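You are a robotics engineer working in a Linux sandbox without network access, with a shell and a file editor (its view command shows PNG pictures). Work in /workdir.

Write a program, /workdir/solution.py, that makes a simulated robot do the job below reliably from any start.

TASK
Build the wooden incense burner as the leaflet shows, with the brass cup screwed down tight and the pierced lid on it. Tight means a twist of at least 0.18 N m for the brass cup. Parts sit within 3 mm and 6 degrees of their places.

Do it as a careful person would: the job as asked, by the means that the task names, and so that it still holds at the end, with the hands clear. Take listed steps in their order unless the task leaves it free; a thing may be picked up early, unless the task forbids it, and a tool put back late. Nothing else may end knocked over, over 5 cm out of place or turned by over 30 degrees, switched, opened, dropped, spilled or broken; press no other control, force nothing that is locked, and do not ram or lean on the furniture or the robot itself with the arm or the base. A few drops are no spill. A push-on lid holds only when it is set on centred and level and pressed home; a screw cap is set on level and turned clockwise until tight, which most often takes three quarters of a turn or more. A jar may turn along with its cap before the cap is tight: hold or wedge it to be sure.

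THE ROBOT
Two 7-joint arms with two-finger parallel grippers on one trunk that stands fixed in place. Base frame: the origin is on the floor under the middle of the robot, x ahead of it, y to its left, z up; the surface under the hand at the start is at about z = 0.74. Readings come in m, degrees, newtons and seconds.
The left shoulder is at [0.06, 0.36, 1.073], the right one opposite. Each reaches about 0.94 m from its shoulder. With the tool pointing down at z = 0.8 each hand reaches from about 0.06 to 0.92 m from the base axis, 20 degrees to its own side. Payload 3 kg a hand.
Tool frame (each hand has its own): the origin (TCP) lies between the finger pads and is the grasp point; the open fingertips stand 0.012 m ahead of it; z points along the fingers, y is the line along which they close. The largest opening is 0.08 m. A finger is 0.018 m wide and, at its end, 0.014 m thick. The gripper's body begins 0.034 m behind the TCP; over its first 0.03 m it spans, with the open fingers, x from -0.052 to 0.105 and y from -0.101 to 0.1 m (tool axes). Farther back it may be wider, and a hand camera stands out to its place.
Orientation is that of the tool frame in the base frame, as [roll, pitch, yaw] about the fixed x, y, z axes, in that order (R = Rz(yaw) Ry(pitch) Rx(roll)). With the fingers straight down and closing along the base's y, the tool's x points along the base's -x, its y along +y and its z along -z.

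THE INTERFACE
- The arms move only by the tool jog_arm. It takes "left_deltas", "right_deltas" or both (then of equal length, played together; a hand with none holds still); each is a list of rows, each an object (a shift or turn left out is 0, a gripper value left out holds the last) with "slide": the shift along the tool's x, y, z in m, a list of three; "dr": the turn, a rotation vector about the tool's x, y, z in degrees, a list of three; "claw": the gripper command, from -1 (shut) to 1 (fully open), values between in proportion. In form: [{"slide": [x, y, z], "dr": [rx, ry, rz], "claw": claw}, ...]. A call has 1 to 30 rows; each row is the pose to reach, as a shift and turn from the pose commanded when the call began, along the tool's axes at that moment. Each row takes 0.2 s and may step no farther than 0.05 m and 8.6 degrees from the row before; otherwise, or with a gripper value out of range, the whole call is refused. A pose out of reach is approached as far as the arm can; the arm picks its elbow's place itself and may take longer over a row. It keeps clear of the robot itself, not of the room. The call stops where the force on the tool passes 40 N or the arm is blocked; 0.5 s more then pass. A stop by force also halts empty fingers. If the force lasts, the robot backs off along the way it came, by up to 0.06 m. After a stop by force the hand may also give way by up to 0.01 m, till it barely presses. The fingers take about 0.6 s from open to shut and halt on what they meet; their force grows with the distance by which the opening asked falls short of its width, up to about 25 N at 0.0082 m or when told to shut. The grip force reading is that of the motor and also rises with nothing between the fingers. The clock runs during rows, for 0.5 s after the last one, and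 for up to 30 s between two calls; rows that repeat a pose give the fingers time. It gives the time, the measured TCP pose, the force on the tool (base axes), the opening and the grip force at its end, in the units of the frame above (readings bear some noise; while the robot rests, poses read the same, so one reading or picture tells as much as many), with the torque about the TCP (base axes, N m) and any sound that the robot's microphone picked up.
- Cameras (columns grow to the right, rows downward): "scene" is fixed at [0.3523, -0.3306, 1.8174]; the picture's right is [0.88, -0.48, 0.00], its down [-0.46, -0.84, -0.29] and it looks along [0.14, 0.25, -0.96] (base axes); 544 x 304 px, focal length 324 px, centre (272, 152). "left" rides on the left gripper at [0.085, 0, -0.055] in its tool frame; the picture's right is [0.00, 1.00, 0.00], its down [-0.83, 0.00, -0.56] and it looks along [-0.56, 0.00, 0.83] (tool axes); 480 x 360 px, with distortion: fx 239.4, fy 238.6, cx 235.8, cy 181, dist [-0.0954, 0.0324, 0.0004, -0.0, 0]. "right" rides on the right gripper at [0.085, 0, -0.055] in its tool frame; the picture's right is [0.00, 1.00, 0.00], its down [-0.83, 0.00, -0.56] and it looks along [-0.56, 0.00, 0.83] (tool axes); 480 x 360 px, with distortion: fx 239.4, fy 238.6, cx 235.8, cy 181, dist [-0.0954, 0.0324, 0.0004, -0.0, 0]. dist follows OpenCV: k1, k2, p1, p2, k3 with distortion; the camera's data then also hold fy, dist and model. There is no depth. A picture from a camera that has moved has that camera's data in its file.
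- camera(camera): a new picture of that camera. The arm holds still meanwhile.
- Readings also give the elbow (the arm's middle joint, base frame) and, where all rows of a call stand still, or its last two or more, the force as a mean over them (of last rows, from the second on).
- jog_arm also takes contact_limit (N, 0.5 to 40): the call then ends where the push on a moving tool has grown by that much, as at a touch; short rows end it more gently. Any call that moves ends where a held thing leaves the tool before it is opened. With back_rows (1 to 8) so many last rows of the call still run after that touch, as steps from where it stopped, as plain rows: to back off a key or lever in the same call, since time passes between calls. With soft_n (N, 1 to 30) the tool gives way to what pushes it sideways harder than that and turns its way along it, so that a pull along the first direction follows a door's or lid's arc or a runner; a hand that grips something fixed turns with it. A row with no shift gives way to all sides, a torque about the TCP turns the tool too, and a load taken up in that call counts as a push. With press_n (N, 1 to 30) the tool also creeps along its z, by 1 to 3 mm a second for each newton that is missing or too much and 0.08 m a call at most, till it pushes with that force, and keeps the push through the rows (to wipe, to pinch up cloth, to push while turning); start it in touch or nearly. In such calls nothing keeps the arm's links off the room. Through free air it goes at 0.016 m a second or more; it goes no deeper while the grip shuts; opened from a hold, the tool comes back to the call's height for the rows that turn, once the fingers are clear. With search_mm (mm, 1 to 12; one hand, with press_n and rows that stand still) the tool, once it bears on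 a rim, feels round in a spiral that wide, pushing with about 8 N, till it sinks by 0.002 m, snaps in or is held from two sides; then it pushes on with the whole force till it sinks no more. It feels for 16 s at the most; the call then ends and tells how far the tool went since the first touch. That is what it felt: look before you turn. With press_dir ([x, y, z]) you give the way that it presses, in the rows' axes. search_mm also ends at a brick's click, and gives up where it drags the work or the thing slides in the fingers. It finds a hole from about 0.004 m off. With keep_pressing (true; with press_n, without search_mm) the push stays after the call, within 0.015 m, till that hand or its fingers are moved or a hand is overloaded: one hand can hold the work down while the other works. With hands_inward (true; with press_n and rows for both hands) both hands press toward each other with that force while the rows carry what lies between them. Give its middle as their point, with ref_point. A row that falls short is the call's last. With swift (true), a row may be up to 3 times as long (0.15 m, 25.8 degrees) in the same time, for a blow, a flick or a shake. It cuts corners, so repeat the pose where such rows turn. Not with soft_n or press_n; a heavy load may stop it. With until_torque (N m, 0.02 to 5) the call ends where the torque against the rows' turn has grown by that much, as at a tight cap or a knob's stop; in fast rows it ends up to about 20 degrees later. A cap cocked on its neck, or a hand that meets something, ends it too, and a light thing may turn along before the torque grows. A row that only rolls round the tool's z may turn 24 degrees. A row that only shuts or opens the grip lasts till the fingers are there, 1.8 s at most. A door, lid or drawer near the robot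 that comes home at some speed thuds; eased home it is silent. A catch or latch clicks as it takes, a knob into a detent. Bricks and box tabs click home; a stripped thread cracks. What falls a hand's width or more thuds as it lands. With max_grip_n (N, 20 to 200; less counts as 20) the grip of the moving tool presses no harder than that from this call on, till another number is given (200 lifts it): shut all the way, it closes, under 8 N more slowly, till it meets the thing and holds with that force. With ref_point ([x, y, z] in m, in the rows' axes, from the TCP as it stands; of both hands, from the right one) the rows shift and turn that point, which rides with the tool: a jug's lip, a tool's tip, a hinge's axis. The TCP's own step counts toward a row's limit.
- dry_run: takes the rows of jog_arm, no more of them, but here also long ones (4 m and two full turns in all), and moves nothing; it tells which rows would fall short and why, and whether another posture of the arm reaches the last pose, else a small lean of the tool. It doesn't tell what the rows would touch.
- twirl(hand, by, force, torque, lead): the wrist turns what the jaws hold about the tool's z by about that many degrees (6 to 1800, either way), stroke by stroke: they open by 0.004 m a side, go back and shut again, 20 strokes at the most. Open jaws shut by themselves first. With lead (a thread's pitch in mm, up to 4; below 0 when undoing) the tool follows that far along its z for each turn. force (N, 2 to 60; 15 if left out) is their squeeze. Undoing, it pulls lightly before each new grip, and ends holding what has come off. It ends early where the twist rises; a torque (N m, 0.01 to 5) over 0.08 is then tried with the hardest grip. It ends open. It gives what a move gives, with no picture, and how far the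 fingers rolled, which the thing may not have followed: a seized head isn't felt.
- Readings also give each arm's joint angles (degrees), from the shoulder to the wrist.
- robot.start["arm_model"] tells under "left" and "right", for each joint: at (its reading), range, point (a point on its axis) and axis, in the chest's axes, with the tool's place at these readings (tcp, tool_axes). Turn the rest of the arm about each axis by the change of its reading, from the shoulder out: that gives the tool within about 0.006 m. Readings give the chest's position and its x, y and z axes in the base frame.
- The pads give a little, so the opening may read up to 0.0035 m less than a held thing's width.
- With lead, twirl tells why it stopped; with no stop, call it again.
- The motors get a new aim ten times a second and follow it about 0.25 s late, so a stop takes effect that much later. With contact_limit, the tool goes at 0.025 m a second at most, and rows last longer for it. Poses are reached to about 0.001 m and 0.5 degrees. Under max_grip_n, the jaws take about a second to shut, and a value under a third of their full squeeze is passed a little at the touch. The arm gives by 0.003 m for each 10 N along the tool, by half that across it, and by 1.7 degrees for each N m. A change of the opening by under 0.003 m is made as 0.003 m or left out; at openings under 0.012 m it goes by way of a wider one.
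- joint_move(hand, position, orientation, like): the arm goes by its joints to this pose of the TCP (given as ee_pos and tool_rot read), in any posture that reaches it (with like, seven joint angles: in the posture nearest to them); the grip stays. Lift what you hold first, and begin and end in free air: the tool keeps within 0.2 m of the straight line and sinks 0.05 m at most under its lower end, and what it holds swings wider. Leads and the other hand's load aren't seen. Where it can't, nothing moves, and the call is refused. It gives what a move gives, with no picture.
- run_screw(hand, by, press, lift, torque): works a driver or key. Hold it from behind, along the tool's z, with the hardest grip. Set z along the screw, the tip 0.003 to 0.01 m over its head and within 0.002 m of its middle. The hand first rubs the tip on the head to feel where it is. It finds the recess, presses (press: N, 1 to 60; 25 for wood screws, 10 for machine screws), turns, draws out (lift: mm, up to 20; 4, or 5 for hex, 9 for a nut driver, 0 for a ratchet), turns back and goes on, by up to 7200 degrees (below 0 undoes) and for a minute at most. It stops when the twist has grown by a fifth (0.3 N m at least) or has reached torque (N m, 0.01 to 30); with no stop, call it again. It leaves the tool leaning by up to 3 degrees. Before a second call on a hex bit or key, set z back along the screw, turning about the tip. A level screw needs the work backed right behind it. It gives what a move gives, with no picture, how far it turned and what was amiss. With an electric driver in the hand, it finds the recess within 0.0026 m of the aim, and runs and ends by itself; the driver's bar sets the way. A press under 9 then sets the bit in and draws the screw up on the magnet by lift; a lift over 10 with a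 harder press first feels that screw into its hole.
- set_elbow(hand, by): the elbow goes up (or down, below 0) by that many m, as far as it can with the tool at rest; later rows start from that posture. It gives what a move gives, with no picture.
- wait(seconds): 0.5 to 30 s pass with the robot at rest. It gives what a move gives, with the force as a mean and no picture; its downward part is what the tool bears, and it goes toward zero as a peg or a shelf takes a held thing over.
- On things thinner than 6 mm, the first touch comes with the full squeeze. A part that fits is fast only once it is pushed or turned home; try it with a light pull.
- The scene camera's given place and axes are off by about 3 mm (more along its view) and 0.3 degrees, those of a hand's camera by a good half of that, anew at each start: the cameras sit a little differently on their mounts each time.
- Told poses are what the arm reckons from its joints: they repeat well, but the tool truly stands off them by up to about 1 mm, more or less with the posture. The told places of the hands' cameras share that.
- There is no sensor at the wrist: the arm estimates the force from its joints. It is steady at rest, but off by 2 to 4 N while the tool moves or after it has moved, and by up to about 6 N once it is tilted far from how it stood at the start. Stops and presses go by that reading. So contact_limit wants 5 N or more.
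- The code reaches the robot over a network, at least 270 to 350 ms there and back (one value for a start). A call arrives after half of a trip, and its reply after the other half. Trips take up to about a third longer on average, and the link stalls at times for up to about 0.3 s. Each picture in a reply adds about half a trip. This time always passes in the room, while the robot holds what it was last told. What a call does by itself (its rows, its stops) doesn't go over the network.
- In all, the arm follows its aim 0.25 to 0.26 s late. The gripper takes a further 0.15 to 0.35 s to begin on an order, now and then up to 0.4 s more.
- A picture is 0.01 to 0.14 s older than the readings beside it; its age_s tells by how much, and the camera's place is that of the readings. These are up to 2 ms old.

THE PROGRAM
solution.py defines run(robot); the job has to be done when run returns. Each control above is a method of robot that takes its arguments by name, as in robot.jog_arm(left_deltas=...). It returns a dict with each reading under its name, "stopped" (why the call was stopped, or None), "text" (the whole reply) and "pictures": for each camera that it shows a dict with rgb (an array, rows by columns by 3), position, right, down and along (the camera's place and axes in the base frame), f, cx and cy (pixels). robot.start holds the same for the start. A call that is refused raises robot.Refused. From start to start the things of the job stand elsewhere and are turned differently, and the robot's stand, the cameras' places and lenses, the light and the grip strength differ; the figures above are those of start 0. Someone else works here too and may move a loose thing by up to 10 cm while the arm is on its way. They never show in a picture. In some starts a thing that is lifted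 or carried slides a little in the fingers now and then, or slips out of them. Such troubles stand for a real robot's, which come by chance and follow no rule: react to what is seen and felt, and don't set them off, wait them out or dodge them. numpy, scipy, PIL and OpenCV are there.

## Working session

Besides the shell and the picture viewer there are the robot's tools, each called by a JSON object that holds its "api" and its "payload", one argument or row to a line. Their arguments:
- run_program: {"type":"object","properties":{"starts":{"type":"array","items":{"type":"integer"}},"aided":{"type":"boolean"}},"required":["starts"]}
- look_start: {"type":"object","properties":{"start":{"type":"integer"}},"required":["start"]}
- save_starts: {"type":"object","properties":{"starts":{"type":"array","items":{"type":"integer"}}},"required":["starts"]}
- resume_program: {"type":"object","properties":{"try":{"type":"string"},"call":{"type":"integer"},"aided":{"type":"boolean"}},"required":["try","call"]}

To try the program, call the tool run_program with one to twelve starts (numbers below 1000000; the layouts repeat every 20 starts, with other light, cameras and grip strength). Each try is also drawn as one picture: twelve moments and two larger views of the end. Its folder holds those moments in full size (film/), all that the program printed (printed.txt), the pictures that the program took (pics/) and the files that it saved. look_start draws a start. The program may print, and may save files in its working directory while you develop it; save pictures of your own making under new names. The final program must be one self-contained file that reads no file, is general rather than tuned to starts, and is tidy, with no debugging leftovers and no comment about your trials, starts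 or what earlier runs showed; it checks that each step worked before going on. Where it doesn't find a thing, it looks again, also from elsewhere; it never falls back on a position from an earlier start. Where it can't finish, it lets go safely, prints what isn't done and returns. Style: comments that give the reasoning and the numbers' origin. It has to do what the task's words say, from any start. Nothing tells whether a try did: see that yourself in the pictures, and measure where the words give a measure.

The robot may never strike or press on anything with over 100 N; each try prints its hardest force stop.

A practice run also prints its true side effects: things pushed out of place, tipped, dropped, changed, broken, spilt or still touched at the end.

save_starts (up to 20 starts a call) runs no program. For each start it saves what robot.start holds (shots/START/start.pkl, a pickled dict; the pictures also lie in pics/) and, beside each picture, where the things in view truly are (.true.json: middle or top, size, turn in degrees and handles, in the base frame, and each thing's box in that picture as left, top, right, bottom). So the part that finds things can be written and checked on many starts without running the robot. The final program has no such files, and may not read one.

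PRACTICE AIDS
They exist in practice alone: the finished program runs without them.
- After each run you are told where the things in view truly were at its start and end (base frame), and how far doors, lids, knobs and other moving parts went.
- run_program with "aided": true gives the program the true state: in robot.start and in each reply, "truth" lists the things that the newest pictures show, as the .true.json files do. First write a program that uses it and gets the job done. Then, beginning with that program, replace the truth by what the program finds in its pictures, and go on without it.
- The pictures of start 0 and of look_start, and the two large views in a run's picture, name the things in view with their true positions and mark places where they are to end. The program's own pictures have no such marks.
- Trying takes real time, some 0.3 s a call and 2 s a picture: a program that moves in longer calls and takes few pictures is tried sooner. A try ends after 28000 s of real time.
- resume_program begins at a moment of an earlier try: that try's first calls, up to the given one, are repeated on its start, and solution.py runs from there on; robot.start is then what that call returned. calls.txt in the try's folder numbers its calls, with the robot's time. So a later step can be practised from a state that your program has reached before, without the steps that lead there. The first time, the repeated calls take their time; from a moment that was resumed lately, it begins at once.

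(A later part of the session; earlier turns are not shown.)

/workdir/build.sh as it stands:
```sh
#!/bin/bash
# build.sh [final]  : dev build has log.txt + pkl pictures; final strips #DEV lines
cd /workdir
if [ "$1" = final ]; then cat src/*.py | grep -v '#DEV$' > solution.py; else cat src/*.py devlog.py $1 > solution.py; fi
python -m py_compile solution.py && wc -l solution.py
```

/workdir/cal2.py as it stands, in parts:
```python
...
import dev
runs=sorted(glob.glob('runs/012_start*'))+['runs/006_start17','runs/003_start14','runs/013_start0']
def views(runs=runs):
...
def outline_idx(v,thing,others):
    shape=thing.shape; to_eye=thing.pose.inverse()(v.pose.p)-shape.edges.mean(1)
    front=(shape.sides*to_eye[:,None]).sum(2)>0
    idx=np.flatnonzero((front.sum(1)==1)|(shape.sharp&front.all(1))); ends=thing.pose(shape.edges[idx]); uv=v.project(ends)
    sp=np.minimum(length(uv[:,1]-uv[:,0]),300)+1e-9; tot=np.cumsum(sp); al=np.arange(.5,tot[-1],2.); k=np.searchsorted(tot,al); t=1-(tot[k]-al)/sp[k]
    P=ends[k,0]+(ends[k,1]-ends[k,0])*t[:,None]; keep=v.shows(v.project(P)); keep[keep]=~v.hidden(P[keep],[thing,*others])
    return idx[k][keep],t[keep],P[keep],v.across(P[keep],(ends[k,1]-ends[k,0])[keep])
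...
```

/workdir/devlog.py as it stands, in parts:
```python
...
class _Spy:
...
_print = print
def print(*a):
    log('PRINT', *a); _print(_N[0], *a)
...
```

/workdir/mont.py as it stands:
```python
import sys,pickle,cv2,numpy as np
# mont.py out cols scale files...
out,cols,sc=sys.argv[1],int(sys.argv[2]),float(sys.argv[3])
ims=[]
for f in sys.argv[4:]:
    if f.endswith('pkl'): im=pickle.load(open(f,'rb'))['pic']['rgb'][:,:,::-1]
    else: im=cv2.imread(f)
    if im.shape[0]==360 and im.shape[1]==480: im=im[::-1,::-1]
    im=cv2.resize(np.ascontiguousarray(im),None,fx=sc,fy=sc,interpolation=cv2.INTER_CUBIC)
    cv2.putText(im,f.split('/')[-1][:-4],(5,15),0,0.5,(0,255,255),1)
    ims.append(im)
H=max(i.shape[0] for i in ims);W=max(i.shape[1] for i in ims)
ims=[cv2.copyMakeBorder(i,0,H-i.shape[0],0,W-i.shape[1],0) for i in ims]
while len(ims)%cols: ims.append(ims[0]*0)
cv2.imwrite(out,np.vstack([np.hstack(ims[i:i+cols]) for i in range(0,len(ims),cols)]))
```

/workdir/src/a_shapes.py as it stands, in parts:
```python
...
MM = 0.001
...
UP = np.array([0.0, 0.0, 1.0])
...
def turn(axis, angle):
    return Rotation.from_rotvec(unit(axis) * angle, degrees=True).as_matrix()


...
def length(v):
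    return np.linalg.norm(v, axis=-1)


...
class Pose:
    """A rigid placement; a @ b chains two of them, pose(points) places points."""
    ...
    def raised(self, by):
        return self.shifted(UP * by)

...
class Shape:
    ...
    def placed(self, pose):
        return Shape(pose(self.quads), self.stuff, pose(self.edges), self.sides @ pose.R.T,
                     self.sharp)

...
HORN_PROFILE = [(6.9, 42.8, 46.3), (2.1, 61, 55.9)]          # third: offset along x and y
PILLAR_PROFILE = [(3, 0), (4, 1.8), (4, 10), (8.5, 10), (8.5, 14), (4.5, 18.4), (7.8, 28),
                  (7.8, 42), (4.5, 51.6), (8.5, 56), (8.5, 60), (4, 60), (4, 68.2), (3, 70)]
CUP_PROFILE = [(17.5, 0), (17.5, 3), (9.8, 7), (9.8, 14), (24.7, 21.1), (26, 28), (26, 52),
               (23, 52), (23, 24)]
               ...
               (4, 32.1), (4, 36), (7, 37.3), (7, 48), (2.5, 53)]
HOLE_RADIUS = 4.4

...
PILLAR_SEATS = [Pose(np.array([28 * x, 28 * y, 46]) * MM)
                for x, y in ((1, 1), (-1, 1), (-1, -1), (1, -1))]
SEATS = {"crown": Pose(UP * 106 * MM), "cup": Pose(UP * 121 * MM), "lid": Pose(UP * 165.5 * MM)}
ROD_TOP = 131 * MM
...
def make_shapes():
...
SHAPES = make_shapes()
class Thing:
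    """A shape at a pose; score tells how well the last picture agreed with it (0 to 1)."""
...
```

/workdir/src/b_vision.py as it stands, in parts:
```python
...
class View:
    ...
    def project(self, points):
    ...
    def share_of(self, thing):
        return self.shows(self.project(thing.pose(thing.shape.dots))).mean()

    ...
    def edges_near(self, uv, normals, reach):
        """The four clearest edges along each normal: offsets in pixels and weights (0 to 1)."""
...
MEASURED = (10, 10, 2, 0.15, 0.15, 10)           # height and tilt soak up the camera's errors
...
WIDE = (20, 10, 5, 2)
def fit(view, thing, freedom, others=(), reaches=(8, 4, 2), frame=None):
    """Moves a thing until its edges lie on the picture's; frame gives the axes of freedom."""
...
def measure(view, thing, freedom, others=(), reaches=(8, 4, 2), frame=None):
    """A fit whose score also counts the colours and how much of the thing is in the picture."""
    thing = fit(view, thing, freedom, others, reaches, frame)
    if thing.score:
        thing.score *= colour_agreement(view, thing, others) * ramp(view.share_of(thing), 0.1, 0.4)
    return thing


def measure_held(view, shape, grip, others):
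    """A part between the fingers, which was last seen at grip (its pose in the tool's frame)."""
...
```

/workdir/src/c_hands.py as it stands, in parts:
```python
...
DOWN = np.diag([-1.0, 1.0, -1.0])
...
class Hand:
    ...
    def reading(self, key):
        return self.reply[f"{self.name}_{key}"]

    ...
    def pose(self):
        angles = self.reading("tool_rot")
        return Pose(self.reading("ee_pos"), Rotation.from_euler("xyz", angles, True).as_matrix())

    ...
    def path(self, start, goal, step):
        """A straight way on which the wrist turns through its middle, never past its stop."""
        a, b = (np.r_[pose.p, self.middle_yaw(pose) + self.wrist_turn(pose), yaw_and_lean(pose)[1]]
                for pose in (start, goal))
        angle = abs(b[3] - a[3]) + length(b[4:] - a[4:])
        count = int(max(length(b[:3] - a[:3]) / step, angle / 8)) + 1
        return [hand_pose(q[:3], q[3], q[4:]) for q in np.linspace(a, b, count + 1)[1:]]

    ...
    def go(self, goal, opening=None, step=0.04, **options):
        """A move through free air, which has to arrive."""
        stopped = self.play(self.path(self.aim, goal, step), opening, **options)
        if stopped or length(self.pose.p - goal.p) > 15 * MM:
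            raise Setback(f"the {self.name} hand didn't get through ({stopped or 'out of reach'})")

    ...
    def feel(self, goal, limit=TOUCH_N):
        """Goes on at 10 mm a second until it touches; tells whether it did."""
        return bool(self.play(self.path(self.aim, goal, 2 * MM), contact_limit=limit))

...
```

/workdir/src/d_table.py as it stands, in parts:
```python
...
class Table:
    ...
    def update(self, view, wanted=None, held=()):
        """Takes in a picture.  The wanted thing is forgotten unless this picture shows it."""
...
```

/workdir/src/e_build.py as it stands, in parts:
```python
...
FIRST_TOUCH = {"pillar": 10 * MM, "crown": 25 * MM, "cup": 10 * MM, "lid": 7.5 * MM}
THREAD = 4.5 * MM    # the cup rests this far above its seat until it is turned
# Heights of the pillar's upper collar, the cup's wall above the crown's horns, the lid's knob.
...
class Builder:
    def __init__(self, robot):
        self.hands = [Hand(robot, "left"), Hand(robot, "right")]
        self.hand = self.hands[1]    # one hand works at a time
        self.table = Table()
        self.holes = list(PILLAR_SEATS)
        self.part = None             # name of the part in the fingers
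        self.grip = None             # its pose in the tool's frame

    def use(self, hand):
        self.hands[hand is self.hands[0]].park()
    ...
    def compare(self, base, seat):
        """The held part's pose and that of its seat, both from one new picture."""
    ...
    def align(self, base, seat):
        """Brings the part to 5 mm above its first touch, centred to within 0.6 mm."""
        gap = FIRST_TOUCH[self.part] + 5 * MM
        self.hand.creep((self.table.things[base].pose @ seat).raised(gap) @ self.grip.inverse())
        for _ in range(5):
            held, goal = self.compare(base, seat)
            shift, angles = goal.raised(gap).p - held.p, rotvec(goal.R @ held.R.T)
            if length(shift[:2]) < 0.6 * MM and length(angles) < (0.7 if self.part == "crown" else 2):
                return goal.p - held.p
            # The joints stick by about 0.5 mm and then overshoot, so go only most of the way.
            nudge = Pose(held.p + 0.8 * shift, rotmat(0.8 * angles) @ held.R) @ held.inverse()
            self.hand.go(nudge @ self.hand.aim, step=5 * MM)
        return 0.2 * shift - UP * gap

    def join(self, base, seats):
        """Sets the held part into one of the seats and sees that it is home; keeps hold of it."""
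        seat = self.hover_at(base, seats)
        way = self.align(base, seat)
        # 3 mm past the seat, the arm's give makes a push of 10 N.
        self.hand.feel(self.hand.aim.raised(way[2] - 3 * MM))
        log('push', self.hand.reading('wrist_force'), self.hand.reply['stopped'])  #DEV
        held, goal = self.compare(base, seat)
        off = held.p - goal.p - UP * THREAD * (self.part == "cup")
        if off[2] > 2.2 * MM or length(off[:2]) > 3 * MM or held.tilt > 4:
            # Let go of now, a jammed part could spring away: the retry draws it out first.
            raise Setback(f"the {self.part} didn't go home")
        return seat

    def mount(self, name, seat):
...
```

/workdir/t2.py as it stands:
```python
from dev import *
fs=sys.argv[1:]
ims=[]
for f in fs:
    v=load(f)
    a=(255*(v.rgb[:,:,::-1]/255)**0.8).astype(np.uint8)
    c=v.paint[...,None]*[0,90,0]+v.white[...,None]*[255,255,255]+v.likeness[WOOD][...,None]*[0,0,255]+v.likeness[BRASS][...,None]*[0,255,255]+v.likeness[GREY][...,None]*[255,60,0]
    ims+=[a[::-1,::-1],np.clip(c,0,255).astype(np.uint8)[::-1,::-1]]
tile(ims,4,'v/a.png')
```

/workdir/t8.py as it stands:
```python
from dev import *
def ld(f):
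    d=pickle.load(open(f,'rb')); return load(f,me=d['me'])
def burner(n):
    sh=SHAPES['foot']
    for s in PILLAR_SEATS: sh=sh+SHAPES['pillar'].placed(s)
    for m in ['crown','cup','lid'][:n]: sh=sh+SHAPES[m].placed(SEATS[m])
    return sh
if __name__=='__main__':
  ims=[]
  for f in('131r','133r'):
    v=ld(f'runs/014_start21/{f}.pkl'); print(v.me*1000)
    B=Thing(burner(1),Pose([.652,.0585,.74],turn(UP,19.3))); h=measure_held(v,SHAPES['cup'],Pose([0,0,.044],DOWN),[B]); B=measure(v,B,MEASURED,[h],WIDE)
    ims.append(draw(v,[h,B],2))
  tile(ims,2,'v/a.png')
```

View /workdir/v/a.png

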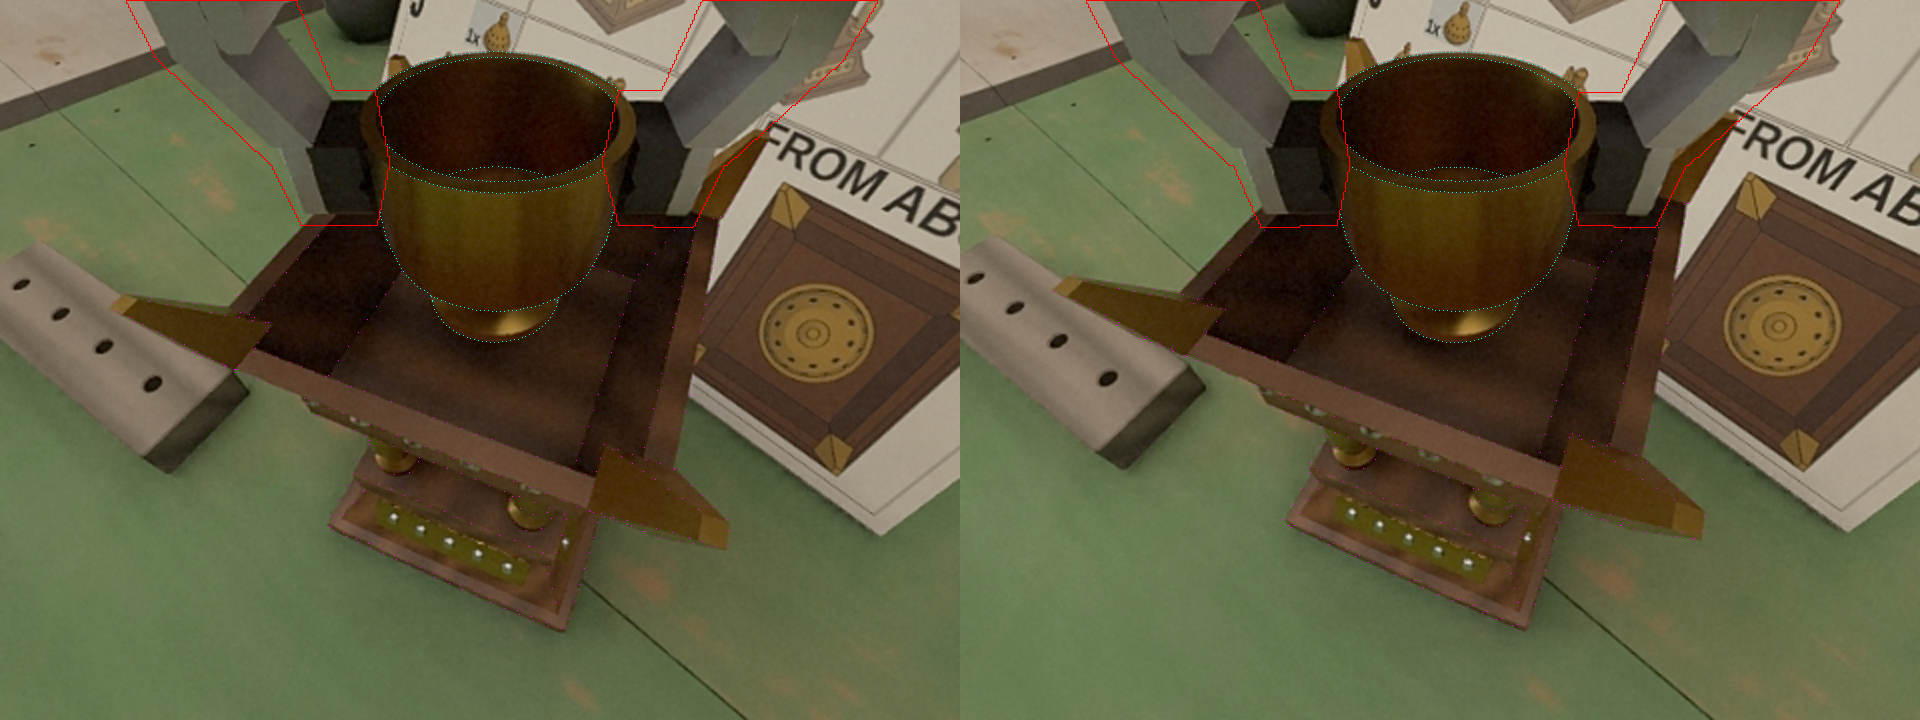

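```bash
cd /workdir && cat > x1.py <<'E'
def resume(robot, n, pose, part=None, grip=None):
    b = Builder(_Spy(robot)); sh = SHAPES['foot']
    for s in PILLAR_SEATS: sh = sh + SHAPES['pillar'].placed(s)
    for m in ['crown', 'cup', 'lid'][:n]: sh = sh + SHAPES[m].placed(SEATS[m]); del b.table.shapes[m]
    b.table.shapes['burner'] = sh; b.table.things['burner'] = Thing(sh, pose, 0.8); b.part, b.grip = part, grip
    return b
def run(robot):
    b = resume(robot, 1, Pose([.652, .0585, .74], turn(UP, 19.3)), 'cup', Pose([0, 0, .044], DOWN)); h = b.hand
    h.mount_errors = [np.array([3, 2.2, -.4]) * MM] * 9
    top = h.aim
    for d in ((1,0),(2,0),(3,0),(0,0),(-1,0),(-2,0),(1,1),(1,2),(1,-1),(1,-2),(0,1.5),(0,-1.5)):
        g = top @ Pose(np.r_[d, 0] * MM); h.go(g, step=.005)
        a, goal = b.compare('burner', SEATS['cup']); e0 = h.pose.R.T @ (a.p - goal.p) / MM
        h.feel(g.raised(-.018)); F = h.reading('wrist_force')
        a, goal = b.compare('burner', SEATS['cup'])
        _print(d, e0.round(1), (h.pose.R.T @ (a.p - goal.p) / MM).round(1), F, [t['centre'] for t in h.robot.truth if t['name'][-3:] in ('cup', 'oot')])
        h.go(g, step=.005)
E
./build.sh x1.py
```

```text
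1241 solution.py
```

{"api": "resume_program", "payload": {
  "try": "014_start21",
  "call": 130,
  "aided": true
}}

```text
start 21: the program crashed; ended at 225 s after 0 calls; force stops 0; side effects: burner cup is still touched; picture: runs/015_start21/film.png
truly, at the start (base frame, m): burner foot middle [0.652, 0.058, 0.806], turned 19.0 degrees; brass pillar middle [0.536, 0.351, 0.791], turned -80.0 degrees; brass pillar middle [0.544, 0.306, 0.791], turned -80.0 degrees; brass pillar middle [0.552, 0.261, 0.791], turned -80.0 degrees; brass pillar middle [0.56, 0.215, 0.791], turned -80.0 degrees; burner crown middle [0.593, -0.21, 0.77], turned -70.0 degrees; pierced lid middle [0.636, -0.336, 0.766], turned -69.0 degrees; brass cup middle [0.637, -0.423, 0.766], turned -58.0 degrees; pillar rack middle [0.548, 0.283, 0.753], turned -80.0 degrees; leaflet middle [0.859, 0.093, 0.873], turned -94.0 degrees
truly, at the end (base frame, m): burner foot middle [0.652, 0.058, 0.806], turned 19.0 degrees; brass pillar middle [0.616, 0.076, 0.821], turned -103.0 degrees; brass pillar middle [0.669, 0.094, 0.821], turned -103.0 degrees; brass pillar middle [0.635, 0.023, 0.821], turned -148.0 degrees; brass pillar middle [0.687, 0.041, 0.821], turned -103.0 degrees; burner crown middle [0.652, 0.059, 0.877], turned -71.0 degrees; pierced lid middle [0.636, -0.336, 0.766], turned -69.0 degrees; brass cup middle [0.653, 0.059, 0.901], turned -41.0 degrees; leaflet middle [0.859, 0.093, 0.873], turned -94.0 degrees; pillar rack middle [0.548, 0.283, 0.753], turned -80.0 degrees
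Traceback (most recent call last):
  File "solution.py", line 1232, in run
    b = resume(robot, 1, Pose([.652, .0585, .74], turn(UP, 19.3)), 'cup', Pose([0, 0, .044], DOWN)); h = b.hand
  File "solution.py", line 1226, in resume
    b = Builder(_Spy(robot)); sh = SHAPES['foot']
  File "solution.py", line 868, in __init__
    self.hands = [Hand(robot, "left"), Hand(robot, "right")]
                  ~~~~^^^^^^^^^^^^^^^
  File "solution.py", line 639, in __init__
    self.view_of(self.reply["pictures"][name])
                 ~~~~~~~~~~~~~~~~~~~~~~^^^^^^
KeyError: 'left'
```

```bash
cd /workdir && python - <<'E'
s=open('x1.py').read()
a=s.index('def run(')
r=s[:a].replace("    b = Builder(","""    robot.start = dict(robot.wait(seconds=0.5)); robot.start['pictures'] = {h: robot.camera(camera=h)['pictures'][h] for h in ('left', 'right')}
    robot.start['arm_model'] = {'left': {'point': [[.06, .36, 0]]}, 'right': {'point': [[.06, -.36, 0]]}}
    b = Builder(""")
open('devlog.py','a').write(r); open('x1.py','w').write(s[a:])
E
./build.sh x1.py
```

```text
1243 solution.py
```

{"api": "resume_program", "payload": {
  "try": "014_start21",
  "call": 130,
  "aided": true
}}

```text
start 21: the program ran to its end; ended at 301 s after 63 calls; force stops 0; side effects: burner cup is still touched; picture: runs/016_start21/film.png
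truly, at the start (base frame, m): burner foot middle [0.652, 0.058, 0.806], turned 19.0 degrees; brass pillar middle [0.536, 0.351, 0.791], turned -80.0 degrees; brass pillar middle [0.544, 0.306, 0.791], turned -80.0 degrees; brass pillar middle [0.552, 0.261, 0.791], turned -80.0 degrees; brass pillar middle [0.56, 0.215, 0.791], turned -80.0 degrees; burner crown middle [0.593, -0.21, 0.77], turned -70.0 degrees; pierced lid middle [0.636, -0.336, 0.766], turned -69.0 degrees; brass cup middle [0.637, -0.423, 0.766], turned -58.0 degrees; pillar rack middle [0.548, 0.283, 0.753], turned -80.0 degrees; leaflet middle [0.859, 0.093, 0.873], turned -94.0 degrees
truly, at the end (base frame, m): burner foot middle [0.654, 0.054, 0.806], turned 21.0 degrees; brass pillar middle [0.618, 0.07, 0.821], turned -108.0 degrees; brass pillar middle [0.67, 0.09, 0.821], turned -88.0 degrees; brass pillar middle [0.638, 0.018, 0.821], turned -141.0 degrees; brass pillar middle [0.69, 0.038, 0.821], turned -80.0 degrees; burner crown middle [0.654, 0.054, 0.877], turned -69.0 degrees; pierced lid middle [0.636, -0.336, 0.766], turned -69.0 degrees; brass cup middle [0.654, 0.057, 0.901], turned -37.0 degrees; leaflet middle [0.859, 0.093, 0.873], turned -94.0 degrees; pillar rack middle [0.548, 0.283, 0.753], turned -80.0 degrees
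(1, 0) [  0.9  -0.6 -14.7] [ 1.5 -0.3 -4.5] [0.0, 1.1, 0.3] [[0.652, 0.058, 0.806], [0.652, 0.058, 0.891]]
(2, 0) [  2.2  -0.3 -15. ] [ 1.5 -0.2 -4.5] [0.1, 0.2, -0.2] [[0.653, 0.058, 0.806], [0.653, 0.058, 0.891]]
(3, 0) [  0.6   0.5 -14.8] [ 1.2 -0.5 -4.5] [2.8, -1.7, 0.6] [[0.651, 0.056, 0.806], [0.651, 0.056, 0.891]]
(0, 0) [ -1.4  -1.9 -13.2] [ -1.4  -1.8 -10.9] [-0.7, 0.6, -0.1] [[0.651, 0.058, 0.806], [0.653, 0.059, 0.897]]
(-1, 0) [ -2.1  -2.  -13.8] [ -2.3  -1.8 -10.8] [-0.1, -0.2, 0.1] [[0.651, 0.058, 0.806], [0.654, 0.06, 0.897]]
(-2, 0) [ -3.5  -2.2 -13.6] [ -3.8  -2.1 -10.9] [0.3, 0.8, 1.1] [[0.651, 0.058, 0.806], [0.655, 0.061, 0.897]]
(1, 1) [  0.5  -2.1 -14. ] [ 1.3 -0.6 -4.6] [-0.2, -0.9, 0.7] [[0.651, 0.059, 0.806], [0.651, 0.059, 0.891]]
(1, 2) [  0.9   1.3 -13.3] [ 0.8  0.1 -4.5] [1.6, -0.9, 1.3] [[0.652, 0.058, 0.806], [0.652, 0.058, 0.891]]
(1, -1) [  1.1  -5.1 -13. ] [  1.1  -5.1 -11. ] [0.0, -0.3, 0.2] [[0.65, 0.06, 0.806], [0.653, 0.057, 0.897]]
(1, -2) [  0.5  -4.6 -13.9] [  0.1  -4.8 -11. ] [0.1, -0.2, 0.1] [[0.65, 0.06, 0.806], [0.654, 0.057, 0.897]]
(0, 1.5) [  0.   -1.7 -13.2] [ 1.1 -0.2 -4.5] [-2.2, -0.7, -0.1] [[0.65, 0.06, 0.806], [0.651, 0.06, 0.891]]
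(0, -1.5) [  1.4  -2.2 -13.9] [ 1.  -0.  -4.6] [0.2, 0.5, -1.5] [[0.653, 0.057, 0.806], [0.653, 0.057, 0.891]]
```

```bash
cd /workdir && export OMP_NUM_THREADS=1 OPENBLAS_NUM_THREADS=1 && cat > t9.py <<'E'
from t8 import *
from cal2 import views
V=views(sorted(glob.glob('runs/012_start*'))); R={}
for v in V:
    b=os.path.basename(v.f)[:-4]
    if b not in('c_done','u_down','u_done','l_hover','l_done','c_down'): continue
    F=[t for t in v.T if t.name=='foot']
    if not F: continue
    F=F[0]; n={'c':1,'u':2,'l':2}[b[0]]+(b=='l_done')
    B=measure(v,Thing(burner(n),F.pose),MEASURED,[t for t in v.T if t.name=='lid' and n<3],WIDE)
    P=[Thing(burner(0),B.pose)]+[Thing(SHAPES[m],B.pose@SEATS[m]) for m in ['crown','cup','lid'][:n]]
    Q=[measure(v,p,(5,5,5,.1,.1,2),[o for o in P if o is not p]+[t for t in v.T if t.name=='lid' and n<3],(5,3,2,2)) for p in P]
    R.setdefault(b,[]).append(np.concatenate([turn(UP,v.tool.yaw).T@(q.pose.p-p.pose.p)*1000 for p,q in zip(P,Q)]))
for k,r in R.items(): print(k,'\n',np.mean(r,0).reshape(-1,3)[:,[0,2]].tolist().__repr__()[:0],np.mean(r,0).reshape(-1,3)[:,[0,2]].ravel(),'sd',np.std(r,0).reshape(-1,3)[:,[0,2]].ravel())
E
python t9.py
```

```text
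c_done 
  [-0.32  0.22  0.04 -0.03] sd [0.18 0.75 0.07 0.06]
c_down 
  [ 0.15 -1.07  0.08 -0.09] sd [0.08 0.32 0.09 0.08]
l_done 
  [-0.18 -0.18  0.07 -0.27  0.39 -2.03 -0.85  2.44] sd [0.14 0.69 0.06 0.07 0.56 1.19 0.6  1.02]
l_hover 
  [-0.33  0.75  0.07  0.03 -1.26  1.98] sd [0.12 0.54 0.04 0.03 0.38 0.66]
u_done 
  [-0.21  0.5   0.16 -0.29 -1.71  2.58] sd [0.17 1.2  0.03 0.05 0.37 0.48]
u_down 
  [ 0.07 -2.5   0.67 -2.45  0.07  1.65] sd [0.36 1.89 0.59 2.07 0.24 1.41]
```

```bash
cd /workdir && export OMP_NUM_THREADS=1 OPENBLAS_NUM_THREADS=1 && cat > cal4.py <<'E'
from dev import *
import dev
from cal2 import views,outline_idx
V=views(sorted(glob.glob('runs/012_start*'))+['runs/013_start0','runs/003_start14'])
def mk(p): return dict(CUP_PROFILE=[(p[0],0),(p[0],p[1]),(9.8,7),(9.8,14),(p[2],p[3]),(p[4],28),(p[4],p[5]),(p[6],p[5]),(p[6],p[7])],
  LID_PROFILE=[(20,0),(22.5,7.5),(p[8],7.5),(p[8],p[9]),(p[10],11.8),(p[11],20),(p[12],28),(4,p[13]),(4,36),(p[14],p[15]),(p[14],p[16]),(2.5,p[17])],
  CROWN_PROFILE=[(p[18],0),(p[18],14.7),(p[19],p[20]),(p[21],p[20]),(p[22],p[23])],HORN_PROFILE=[(6.9,p[20],p[19]-6.9),(2.1,p[24],p[25])],Z=[p[26],p[27],p[28]])
p=np.array([17.5,3,24.7,21.1,26,52,23,24, 27,9,25,20.6,13.5,32.1,7,37.3,48,53, 41.7,53.2,42.8,46.8,36.2,14.8,61,55.9, 106,121,165.5]); p0=p.copy()
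def shp(p):
    d=mk(p); dev.__dict__.update(d); S=dev.make_shapes(); sh=S['foot']
    for s in PILLAR_SEATS: sh=sh+S['pillar'].placed(s)
    for i,m in enumerate(['crown','cup','lid']): sh=sh+S[m].placed(Pose(UP*d['Z'][i]*MM)); S[i+1]=sh
    return S
items=[]
for v in V:
    b=os.path.basename(v.f)[:-4]; F=[t for t in v.T if t.name=='foot']
    if '012' in v.f and F and b in('c_done','u_done','l_hover','l_done','c_down','l_high'):
        n={'c':1,'u':2,'l':2}[b[0]]+(b=='l_done'); items.append((v,n,F[0].pose,[t for t in v.T if t.name=='lid' and n<3]))
    for t in v.T:
        if t.name in('cup','lid','crown') and t.pose.height==0 and length(t.middle-v.pose.p)<.23 and v.share_of(t)>.7: items.append((v,t.name,t.pose,[o for o in v.T if o is not t]))
for it in range(5):
    S=shp(p); D=[shp(p+.05*e) for e in np.eye(len(p))]; A=np.eye(len(p))*2; b=-2*(p-p0); sc={}
    for v,n,pose0,oth in items:
        fr=np.array([1.5,1.5,1.5,.3,.3,2]); th=fit(v,Thing(S[n],pose0),fr,oth,(8,4,3))
        if th.score<0.4: continue
        sc.setdefault(n,[]).append([th.score,(th.pose.p-pose0.p)[2]*1000])
        idx,tt,P,N=outline_idx(v,th,oth); uv=v.project(P); dS=[(d[n].edges-S[n].edges)/.05 for d in D]
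        mo=[a*MM for a in np.eye(3)]+[np.radians(np.cross(a,P-th.middle)) for a in np.eye(3)]+[(d[idx,0]*(1-tt[:,None])+d[idx,1]*tt[:,None])@th.pose.R.T for d in dS]
        J=np.stack([((v.project(P+.1*m)-uv)*N).sum(1)*10 for m in mo],1); r,w=v.edges_near(uv,N,5)
        wd=[1.5,1.2,1,.8,.8][it]; be=w*np.exp(-.5*(r/wd)**2); be/=be.sum(1,keepdims=True)+.25
        H=.3*(J.T*be.sum(1))@J; g=.3*J.T@(be*r).sum(1); H[:6,:6]+=np.diag(1/fr**2); g[:3]-=(th.pose.p-pose0.p)*1000/fr[:3]**2
        Hi=np.linalg.inv(H[:6,:6]); A+=H[6:,6:]-H[6:,:6]@Hi@H[:6,6:]; b+=g[6:]-H[6:,:6]@Hi@g[:6]
    p+=np.linalg.solve(A,b)*1.2
print({k:(len(x),np.mean(x,0)) for k,x in sc.items()})
for k,x in mk(p).items(): print(k,'=',[tuple(y) if isinstance(y,list) else y for y in np.round(x,1).tolist()])
E
python cal4.py
```

```text
{1: (12, array([0.77, 0.45])), 'crown': (14, array([0.81, 1.48])), 3: (5, array([ 0.82, -0.06])), 2: (15, array([0.81, 0.06])), 'lid': (12, array([0.87, 0.49])), 'cup': (14, array([0.84, 0.12]))}
CUP_PROFILE = [(17.9, 0.0), (17.9, 3.1), (9.8, 7.0), (9.8, 14.0), (24.8, 20.6), (26.5, 28.0), (26.5, 52.3), (23.4, 52.3), (23.4, 23.8)]
LID_PROFILE = [(20.0, 0.0), (22.5, 7.5), (27.3, 7.5), (27.3, 8.5), (25.0, 11.8), (20.5, 20.0), (13.3, 28.0), (4.0, 32.1), (4.0, 36.0), (7.3, 37.6), (7.3, 47.4), (2.5, 53.0)]
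CROWN_PROFILE = [(41.8, 0.0), (41.8, 14.7), (53.2, 42.4), (46.8, 42.4), (36.2, 14.5)]
HORN_PROFILE = [(6.9, 42.4, 46.3), (2.1, 60.5, 55.9)]
Z = [107.1, 121.6, 167.3]
```

```bash
cd /workdir && export OMP_NUM_THREADS=1 OPENBLAS_NUM_THREADS=1 && python - <<'E'
s=open('src/a_shapes.py').read()
a=s.index('CROWN_PROFILE = [');b=s.index('PILLAR_PROFILE = ')
s=s[:a]+'''CROWN_PROFILE = [(41.8, 0), (41.8, 15.5), (53.2, 43.4), (46.8, 43.4), (36.2, 15.5)]
HORN_PROFILE = [(6.9, 43.4, 46.3), (2.1, 61.5, 55.9)]        # third: offset along x and y
'''+s[b:]
a=s.index('CUP_PROFILE = [');b=s.index('HOLE_RADIUS = ')
s=s[:a]+'''CUP_PROFILE = [(17.9, 0), (17.9, 3.4), (9.8, 7), (9.8, 14), (24.8, 21), (26.5, 28.3), (26.5, 52.7),
               (23.4, 52.7), (23.4, 24.2)]
LID_PROFILE = [(20, 0), (22.5, 8), (27.3, 8), (27.3, 9.3), (25, 12.5), (20.5, 20.7), (13.3, 28.7),
               (4, 32.8), (4, 36.7), (7.3, 38.3), (7.3, 48.1), (2.5, 53.7)]
'''+s[b:]
s=s.replace('165.5 * MM','166 * MM')
open('src/a_shapes.py','w').write(s)
E
python t5.py | grep -v "^0\." | cut -c1-52; python - <<'E'
from t8 import *
for f in sorted(glob.glob('runs/016_start21/*r.pkl'))[2::2]:
    v=ld(f); B=Thing(burner(1),Pose([.652,.0585,.74],turn(UP,19.3))); h=measure_held(v,SHAPES['cup'],Pose([-.001,0,.044],DOWN),[B]); B=measure(v,B,MEASURED,[h],WIDE)
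    e=v.tool.R.T@(h.pose.p-(B.pose@SEATS['cup']).p)*1000
    if e[2]>-7: print(e,round(h.score,2))
E
```

```text
crowndown 6 
  mean [ 0.17  0.14  0.36  0.31 -0.02  0.77  0.7   0
  sd   [0.28 0.25 0.34 0.16 0.34 0.07 0.06 0.28 0.26
crownhover 6 
  mean [-0.27  0.02  0.06  0.3  -0.05  0.76  0.67 -0
  sd   [0.41 0.32 0.33 0.11 0.35 0.06 0.06 0.41 0.36
cupdown 5 
  mean [ 0.11 -0.    3.81  0.18  0.    0.41  0.74  0
  sd   [0.32 0.3  0.16 0.13 0.   0.08 0.09 0.33 0.29
cuphover 6 
  mean [ 0.17  0.   -0.23  0.23  0.    0.54  0.76  0
  sd   [0.39 0.25 0.37 0.08 0.   0.1  0.09 0.39 0.26
lidhover 5 
  mean [ 0.34  0.05 -0.17  0.25  0.    0.76  0.78  0
  sd   [0.58 0.29 0.17 0.13 0.   0.05 0.07 0.62 0.29
pillardown 24 
  mean [ 0.24 -0.02  0.35  0.57  0.    0.65  0.72  1
  sd   [0.52 0.38 0.3  0.24 0.   0.1  0.06 1.84 0.43
pillarhover 24 
  mean [-0.18 -0.02  0.31  0.92  0.    0.65  0.72 -0
  sd   [0.68 0.56 0.37 0.22 0.   0.09 0.05 0.74 0.62
[ 0.31 -0.26 -3.71] 0.49
[ 0.35 -0.2  -3.7 ] 0.5
[ 0.04 -0.55 -3.66] 0.52
[ 0.02 -0.58 -3.69] 0.52
[-0.4   0.05 -3.67] 0.5
[-0.16 -0.16 -3.69] 0.47
[-0.28 -0.01 -3.68] 0.48
```

```bash
cd /workdir && python - <<'E'
s=open('src/e_build.py').read()
s=s.replace('THREAD = 4.5 * MM  ','THREAD = 4 * MM    ')
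s=s.replace('''        self.grip = None             # its pose in the tool's frame
''','''        self.grip = None             # its pose in the tool's frame
        self.misses = 0              # how often it has failed to go home
''')
s=s.replace('''        for _ in range(5):
            held, goal = self.compare(base, seat)
            shift, angles = goal.raised(gap).p - held.p,''','''        # After a miss, aim 1 mm aside, another way each time, in case the picture misleads.
        aside = turn(UP, 137 * self.misses)[0] * MM * (self.misses > 0)
        for _ in range(5):
            held, goal = self.compare(base, seat)
            shift, angles = goal.raised(gap).p + aside - held.p,''')
s=s.replace('''the retry draws it out first.
''','''the retry draws it out first.
            self.misses += 1
''').replace('''didn't go home")
''','''didn't go home")
        self.misses = 0
''')
open('src/e_build.py','w').write(s)
E
./build.sh
```

```text
1237 solution.py
```

{"api": "run_program", "payload": {
  "starts": [21,33,28,39]
}}

```text
start 21: the program ran to its end; ended at 445 s after 251 calls; force stops 0; side effects: none; picture: runs/017_start21/film.png
truly, at the start (base frame, m): burner foot middle [0.652, 0.058, 0.806], turned 19.0 degrees; brass pillar middle [0.536, 0.351, 0.791], turned -80.0 degrees; brass pillar middle [0.544, 0.306, 0.791], turned -80.0 degrees; brass pillar middle [0.552, 0.261, 0.791], turned -80.0 degrees; brass pillar middle [0.56, 0.215, 0.791], turned -80.0 degrees; burner crown middle [0.593, -0.21, 0.77], turned -70.0 degrees; pierced lid middle [0.636, -0.336, 0.766], turned -69.0 degrees; brass cup middle [0.637, -0.423, 0.766], turned -58.0 degrees; pillar rack middle [0.548, 0.283, 0.753], turned -80.0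 degrees; leaflet middle [0.859, 0.093, 0.873], turned -94.0 degrees
truly, at the end (base frame, m): burner foot middle [0.658, 0.061, 0.806], turned 5.0 degrees; brass pillar middle [0.627, 0.086, 0.821], turned -116.0 degrees; brass pillar middle [0.683, 0.091, 0.821], turned -116.0 degrees; brass pillar middle [0.633, 0.03, 0.821], turned -162.0 degrees; brass pillar middle [0.688, 0.036, 0.821], turned -115.0 degrees; burner crown middle [0.658, 0.06, 0.876], turned -84.0 degrees; pierced lid middle [0.658, 0.061, 0.932], turned -12.0 degrees; brass cup middle [0.658, 0.061, 0.887], turned -79.0 degrees; pillar rack middle [0.548, 0.283, 0.753], turned -80.0 degrees
251 The incense burner is built.

start 33: the program ran to its end; ended at 681 s after 373 calls; force stops 0; side effects: none; picture: runs/017_start33/film.png
truly, at the start (base frame, m): burner foot middle [0.626, -0.01, 0.806], turned 71.0 degrees; brass pillar middle [0.431, 0.3, 0.791], turned -93.0 degrees; brass pillar middle [0.429, 0.254, 0.791], turned -93.0 degrees; brass pillar middle [0.427, 0.209, 0.791], turned -93.0 degrees; brass pillar middle [0.425, 0.163, 0.791], turned -93.0 degrees; burner crown middle [0.352, -0.086, 0.77], turned 108.0 degrees; pierced lid middle [0.504, -0.255, 0.766], turned -55.0 degrees; brass cup middle [0.285, -0.298, 0.766], turned -46.0 degrees; pillar rack middle [0.428, 0.231, 0.753], turned -93.0 degrees; leaflet middle [0.824, -0.039, 0.873], turned -91.0 degrees
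truly, at the end (base frame, m): burner foot middle [0.628, -0.006, 0.806], turned 54.0 degrees; brass pillar middle [0.621, 0.033, 0.821], turned -114.0 degrees; brass pillar middle [0.634, -0.046, 0.821], turned -144.0 degrees; brass pillar middle [0.666, 0.0, 0.821], turned -98.0 degrees; burner crown middle [0.628, -0.006, 0.877], turned 145.0 degrees; pierced lid middle [0.504, -0.255, 0.766], turned -55.0 degrees; brass cup middle [0.628, -0.006, 0.887], turned -50.0 degrees; pillar rack middle [0.428, 0.232, 0.753], turned -93.0 degrees
236 Trying again: the cup didn't stay in its seat.
258 Trying again: the cup is nowhere to be seen.
277 Trying again: the cup is nowhere to be seen.
296 Trying again: the cup is nowhere to be seen.
315 Trying again: the cup is nowhere to be seen.
334 Trying again: the cup is nowhere to be seen.
353 Trying again: the cup is nowhere to be seen.
372 Trying again: the cup is nowhere to be seen.
373 Not done: cup, lid.

start 28: the program ran to its end; ended at 200 s after 115 calls; force stops 0; side effects: burner pillar is still touched; picture: runs/017_start28/film.png
truly, at the start (base frame, m): burner foot middle [0.675, -0.105, 0.806], turned 79.0 degrees; brass pillar middle [0.649, 0.15, 0.791], turned -125.0 degrees; brass pillar middle [0.622, 0.112, 0.791], turned -125.0 degrees; brass pillar middle [0.596, 0.074, 0.791], turned -125.0 degrees; brass pillar middle [0.57, 0.036, 0.791], turned -125.0 degrees; burner crown middle [0.434, -0.174, 0.77], turned 124.0 degrees; pierced lid middle [0.557, -0.491, 0.766], turned -58.0 degrees; brass cup middle [0.706, -0.266, 0.766], turned -131.0 degrees; pillar rack middle [0.609, 0.093, 0.753], turned -125.0 degrees; leaflet middle [0.874, -0.063, 0.873], turned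 -85.0 degrees
truly, at the end (base frame, m): burner foot middle [0.675, -0.105, 0.806], turned 79.0 degrees; brass pillar middle [0.649, 0.15, 0.791], turned -125.0 degrees; brass pillar middle [0.418, -0.501, 1.019], turned 126.0 degrees; brass pillar middle [0.697, -0.138, 0.821], turned -179.0 degrees; brass pillar middle [0.708, -0.083, 0.821], turned -178.0 degrees; burner crown middle [0.434, -0.174, 0.77], turned 124.0 degrees; pierced lid middle [0.557, -0.491, 0.766], turned -58.0 degrees; brass cup middle [0.706, -0.266, 0.766], turned -131.0 degrees
66 Trying again: the pillar isn't where it should be in the fingers.
74 Trying again: the pillar isn't where it should be in the fingers.
80 Trying again: the pillar isn't where it should be in the fingers.
86 Trying again: the pillar isn't where it should be in the fingers.
92 Trying again: the pillar isn't where it should be in the fingers.
98 Trying again: the pillar isn't where it should be in the fingers.
106 Trying again: the pillar isn't where it should be in the fingers.
112 Trying again: the pillar isn't where it should be in the fingers.
115 Not done: pillar, pillar, crown, cup, lid.

start 39: the program ran to its end; ended at 651 s after 354 calls; force stops 0; side effects: none; picture: runs/017_start39/film.png
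truly, at the start (base frame, m): burner foot middle [0.616, -0.179, 0.806], turned -78.0 degrees; brass pillar middle [0.54, 0.184, 0.791], turned -68.0 degrees; brass pillar middle [0.558, 0.142, 0.791], turned -68.0 degrees; brass pillar middle [0.575, 0.099, 0.791], turned -68.0 degrees; brass pillar middle [0.592, 0.057, 0.791], turned -68.0 degrees; burner crown middle [0.434, -0.223, 0.77], turned 46.0 degrees; pierced lid middle [0.728, -0.38, 0.766], turned 21.0 degrees; brass cup middle [0.605, -0.299, 0.766], turned 120.0 degrees; pillar rack middle [0.566, 0.121, 0.753], turned -68.0 degrees; leaflet middle [0.858, -0.105, 0.873], turned -86.0 degrees
truly, at the end (base frame, m): burner foot middle [0.622, -0.178, 0.806], turned -93.0 degrees; brass pillar middle [0.592, -0.205, 0.821], turned -103.0 degrees; brass pillar middle [0.595, -0.149, 0.821], turned -87.0 degrees; brass pillar middle [0.649, -0.207, 0.821], turned -86.0 degrees; burner crown middle [0.622, -0.178, 0.876], turned -3.0 degrees; pierced lid middle [0.728, -0.38, 0.766], turned 21.0 degrees; brass cup middle [0.622, -0.178, 0.887], turned 6.0 degrees
219 Trying again: the cup didn't stay in its seat.
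239 Trying again: the cup is nowhere to be seen.
258 Trying again: the cup is nowhere to be seen.
277 Trying again: the cup is nowhere to be seen.
296 Trying again: the cup is nowhere to be seen.
315 Trying again: the cup is nowhere to be seen.
334 Trying again: the cup is nowhere to be seen.
353 Trying again: the cup is nowhere to be seen.
354 Not done: cup, lid.
```

```bash
cd /workdir; grep -h "mounted [cl][ui]\|tight" runs/017*/log.txt | cut -c1-200; for s in 21 33 39; do grep " tw " runs/017_start$s/log.txt | awk '{printf "%s ",$4}'; echo; done; grep " tw " runs/017_start21/log.txt | awk 'NR%4==0' | cut -c1-90;  awk '$1>48 && $1<76' runs/017_start28/log.txt | cut -c1-200; python mont.py v/a.png 3 1.2 runs/017_start28/{060,066}r.pkl runs/017_start33/236r.pkl 2>&1 | tail -1; ls runs/017_start28/0[56]*pkl
```

```text
222 tight? 0.48 -0.07500000000000001 [0.57, 0.37, 0.46, 0.27, 0.51, 0.43, 0.2, 0.44]
225 mounted cup (657.8 60.1 740.0 y6.1 t0.1)s0.64 (657.5 60.6 861.1 y6.9 t0.2)s0.42 off [-0.2  0.2  0.1]
250 mounted lid (657.8 60.4 740.3 y6.2 t0.1)s0.77 (658.7 61.7 906.1 y6.4 t0.4)s0.75 off [ 0.6  1.2 -0.2]
233 tight? 0.59 0.07500000000000001 [0.58, 0.74, 0.73, 0.89, 0.73, 0.52, 0.49, 0.67]
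236 mounted cup (627.5 -6.5 740.1 y-24.6 t0.0)s0.18 (627.7 -6.5 861.0 y-24.9 t0.2)s0.25 off [ 0.2 -0.1 -0.1]
216 tight? 0.45 0.13 [0.64, 0.53, 0.63, 0.44, 0.6, 0.65, 0.56, 0.63]
219 mounted cup (621.9 -179.2 739.4 y-2.6 t0.1)s0.75 (621.7 -179.1 860.4 y-2.5 t0.3)s0.21 off [-0.2 -0.1  0. ]
-0.09 0.03 -0.13 -0.22 -0.18 -0.09 -0.06 0.0 -0.11 -0.08 -0.08 0.01 -0.09 -0.16 -0.1 -0.1 -0.02 0.02 -0.01 -0.1 -0.06 -0.1 0.06 -0.15 0.04 -0.01 -0.05 -0.02 -0.1 -0.07 -0.05 -0.04 0.02 -0.08 -0.12 -0.11 0.06 -0.05 0.0 -0.14 -0.09 -0.12 0.01 -0.08 0.04 0.04 -0.13 -0.05 0.37 
0.14 0.01 0.1 0.01 0.05 0.09 0.01 0.05 0.07 -0.01 0.04 0.08 -0.03 0.14 0.04 0.18 0.13 0.02 0.12 0.1 0.11 -0.01 0.14 0.13 0.11 0.17 0.15 -0.1 0.0 0.02 0.09 0.01 0.12 0.03 0.06 0.13 0.0 0.05 0.17 0.09 0.13 -0.03 0.1 0.01 0.1 -0.06 0.05 0.1 0.51 
0.25 0.22 0.19 0.12 0.29 0.17 0.1 0.22 -0.01 0.12 0.09 0.16 0.06 0.1 0.16 0.06 0.09 -0.02 0.1 0.17 0.05 0.02 0.13 0.24 0.23 0.08 0.02 0.13 -0.01 0.2 0.02 -0.12 0.12 0.04 0.16 0.07 0.17 0.23 0.22 0.11 0.15 0.06 0.17 0.23 0.19 0.23 0.21 0.21 0.53 
149 tw 3 -0.22 (651.4 58.8 906.4 y-217.9 t0.2) [-3.6, -2.7, 11.0]
153 tw 7 0.0 (652.5 58.8 906.1 y22.0 t0.1) [-2.8, -2.2, 7.2]
161 tw 11 0.01 (652.2 58.4 906.6 y-217.7 t0.3) [-2.7, -3.2, 9.0]
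165 tw 15 -0.1 (652.0 58.7 906.3 y22.3 t0.3) [-3.1, -2.9, 8.7]
173 tw 19 -0.1 (652.2 59.4 907.1 y-217.8 t0.1) [-4.2, -0.7, 8.5]
177 tw 23 -0.15 (652.9 59.1 906.6 y22.3 t0.3) [-0.8, 0.7, 9.0]
185 tw 27 -0.02 (653.1 58.7 907.0 y-217.7 t0.1) [-5.9, -3.7, 8.6]
189 tw 31 -0.04 (653.4 59.7 906.3 y22.3 t0.1) [-5.7, -0.8, 10.3]
197 tw 35 -0.11 (653.8 60.7 907.1 y-218.0 t0.2) [-0.8, -3.1, 8.2]
201 tw 39 -0.14 (654.4 60.7 906.5 y22.3 t0.1) [0.8, -1.3, 8.9]
209 tw 43 -0.08 (654.3 60.2 907.0 y-217.8 t0.3) [-2.0, -3.1, 8.8]
213 tw 47 -0.05 (654.2 61.1 906.6 y22.4 t0.3) [-4.5, -5.1, 7.9]
51 table None crown(433.5 -173.5 741.0 y33.4 t0.0)s0.85 rack(609.8 93.8 739.5 y55.2 t0.0)s0.79 burner(674.6 -105.6 740.8 y-11.5 t0.1)s0.70 lid(556.1 -491.4 738.9 y-5.8 t0.0)s0.77 cup(706.3 -266.1 739.
52 choose -7.0 25 (623.3 113.5 811.5 y-249.9 t0.3) 9
54 table rack rack(609.9 93.0 740.0 y55.1 t0.0)s0.90 crown burner lid cup racked [0.78, 0.72]
57 close pillar (622.6 113.1 756.0 y55.1 t0.2)s0.70
60 grip pillar 0.0157
62 choose -5.3 -105 (652.9 -71.9 842.5 y-34.0 t0.3) 6
64 held pillar (652.3 -72.3 896.1 y-33.8 t0.7)s0.57 (-0.3 -0.1 54.7 y-0.0 t0.7)
64 table burner rack crown burner(674.7 -104.8 739.9 y-11.5 t0.2)s0.75 lid cup(705.9 -268.1 737.3 y-8.0 t0.0)s0.73 racked [0.72]
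66 held pillar (651.6 -70.7 800.4 y-34.3 t0.8)s0.25 (1.1 0.4 55.2 y-0.0 t0.9)
66 PRINT Trying again: the pillar isn't where it should be in the fingers.
68 choose -5.8 -105 (652.4 -71.4 840.7 y-34.0 t0.4) 6
70 held pillar (652.0 -70.8 894.8 y-34.3 t0.6)s0.58 (0.5 0.1 55.7 y-0.0 t0.7)
70 table burner rack crown burner(674.9 -104.7 739.9 y-11.4 t0.2)s0.77 lid cup(706.0 -267.5 737.7 y42.5 t0.0)s0.72 racked [0.72]
72 held pillar (652.0 -71.4 801.2 y-34.0 t0.4)s0.25 (1.0 0.1 55.2 y-0.0 t0.9)
72 compare (675.0 -104.9 740.1 y-11.6 t0.1)s0.79 off [-1.1  0.5 15.1]
74 held pillar (653.8 -72.4 801.0 y-33.9 t0.2)s0.22 (1.3 0.7 55.2 y-0.1 t0.9)
74 PRINT Trying again: the pillar isn't where it should be in the fingers.
FileNotFoundError: [Errno 2] No such file or directory: 'runs/017_start28/060r.pkl'
runs/017_start28/051r.pkl
runs/017_start28/054r.pkl
runs/017_start28/057r.pkl
runs/017_start28/064r.pkl
runs/017_start28/066r.pkl
```

```bash
cd /workdir && python t2.py runs/017_start28/066r.pkl runs/017_start33/236r.pkl runs/017_start39/219r.pkl runs/017_start21/225r.pkl
```

```text
(no output)
```

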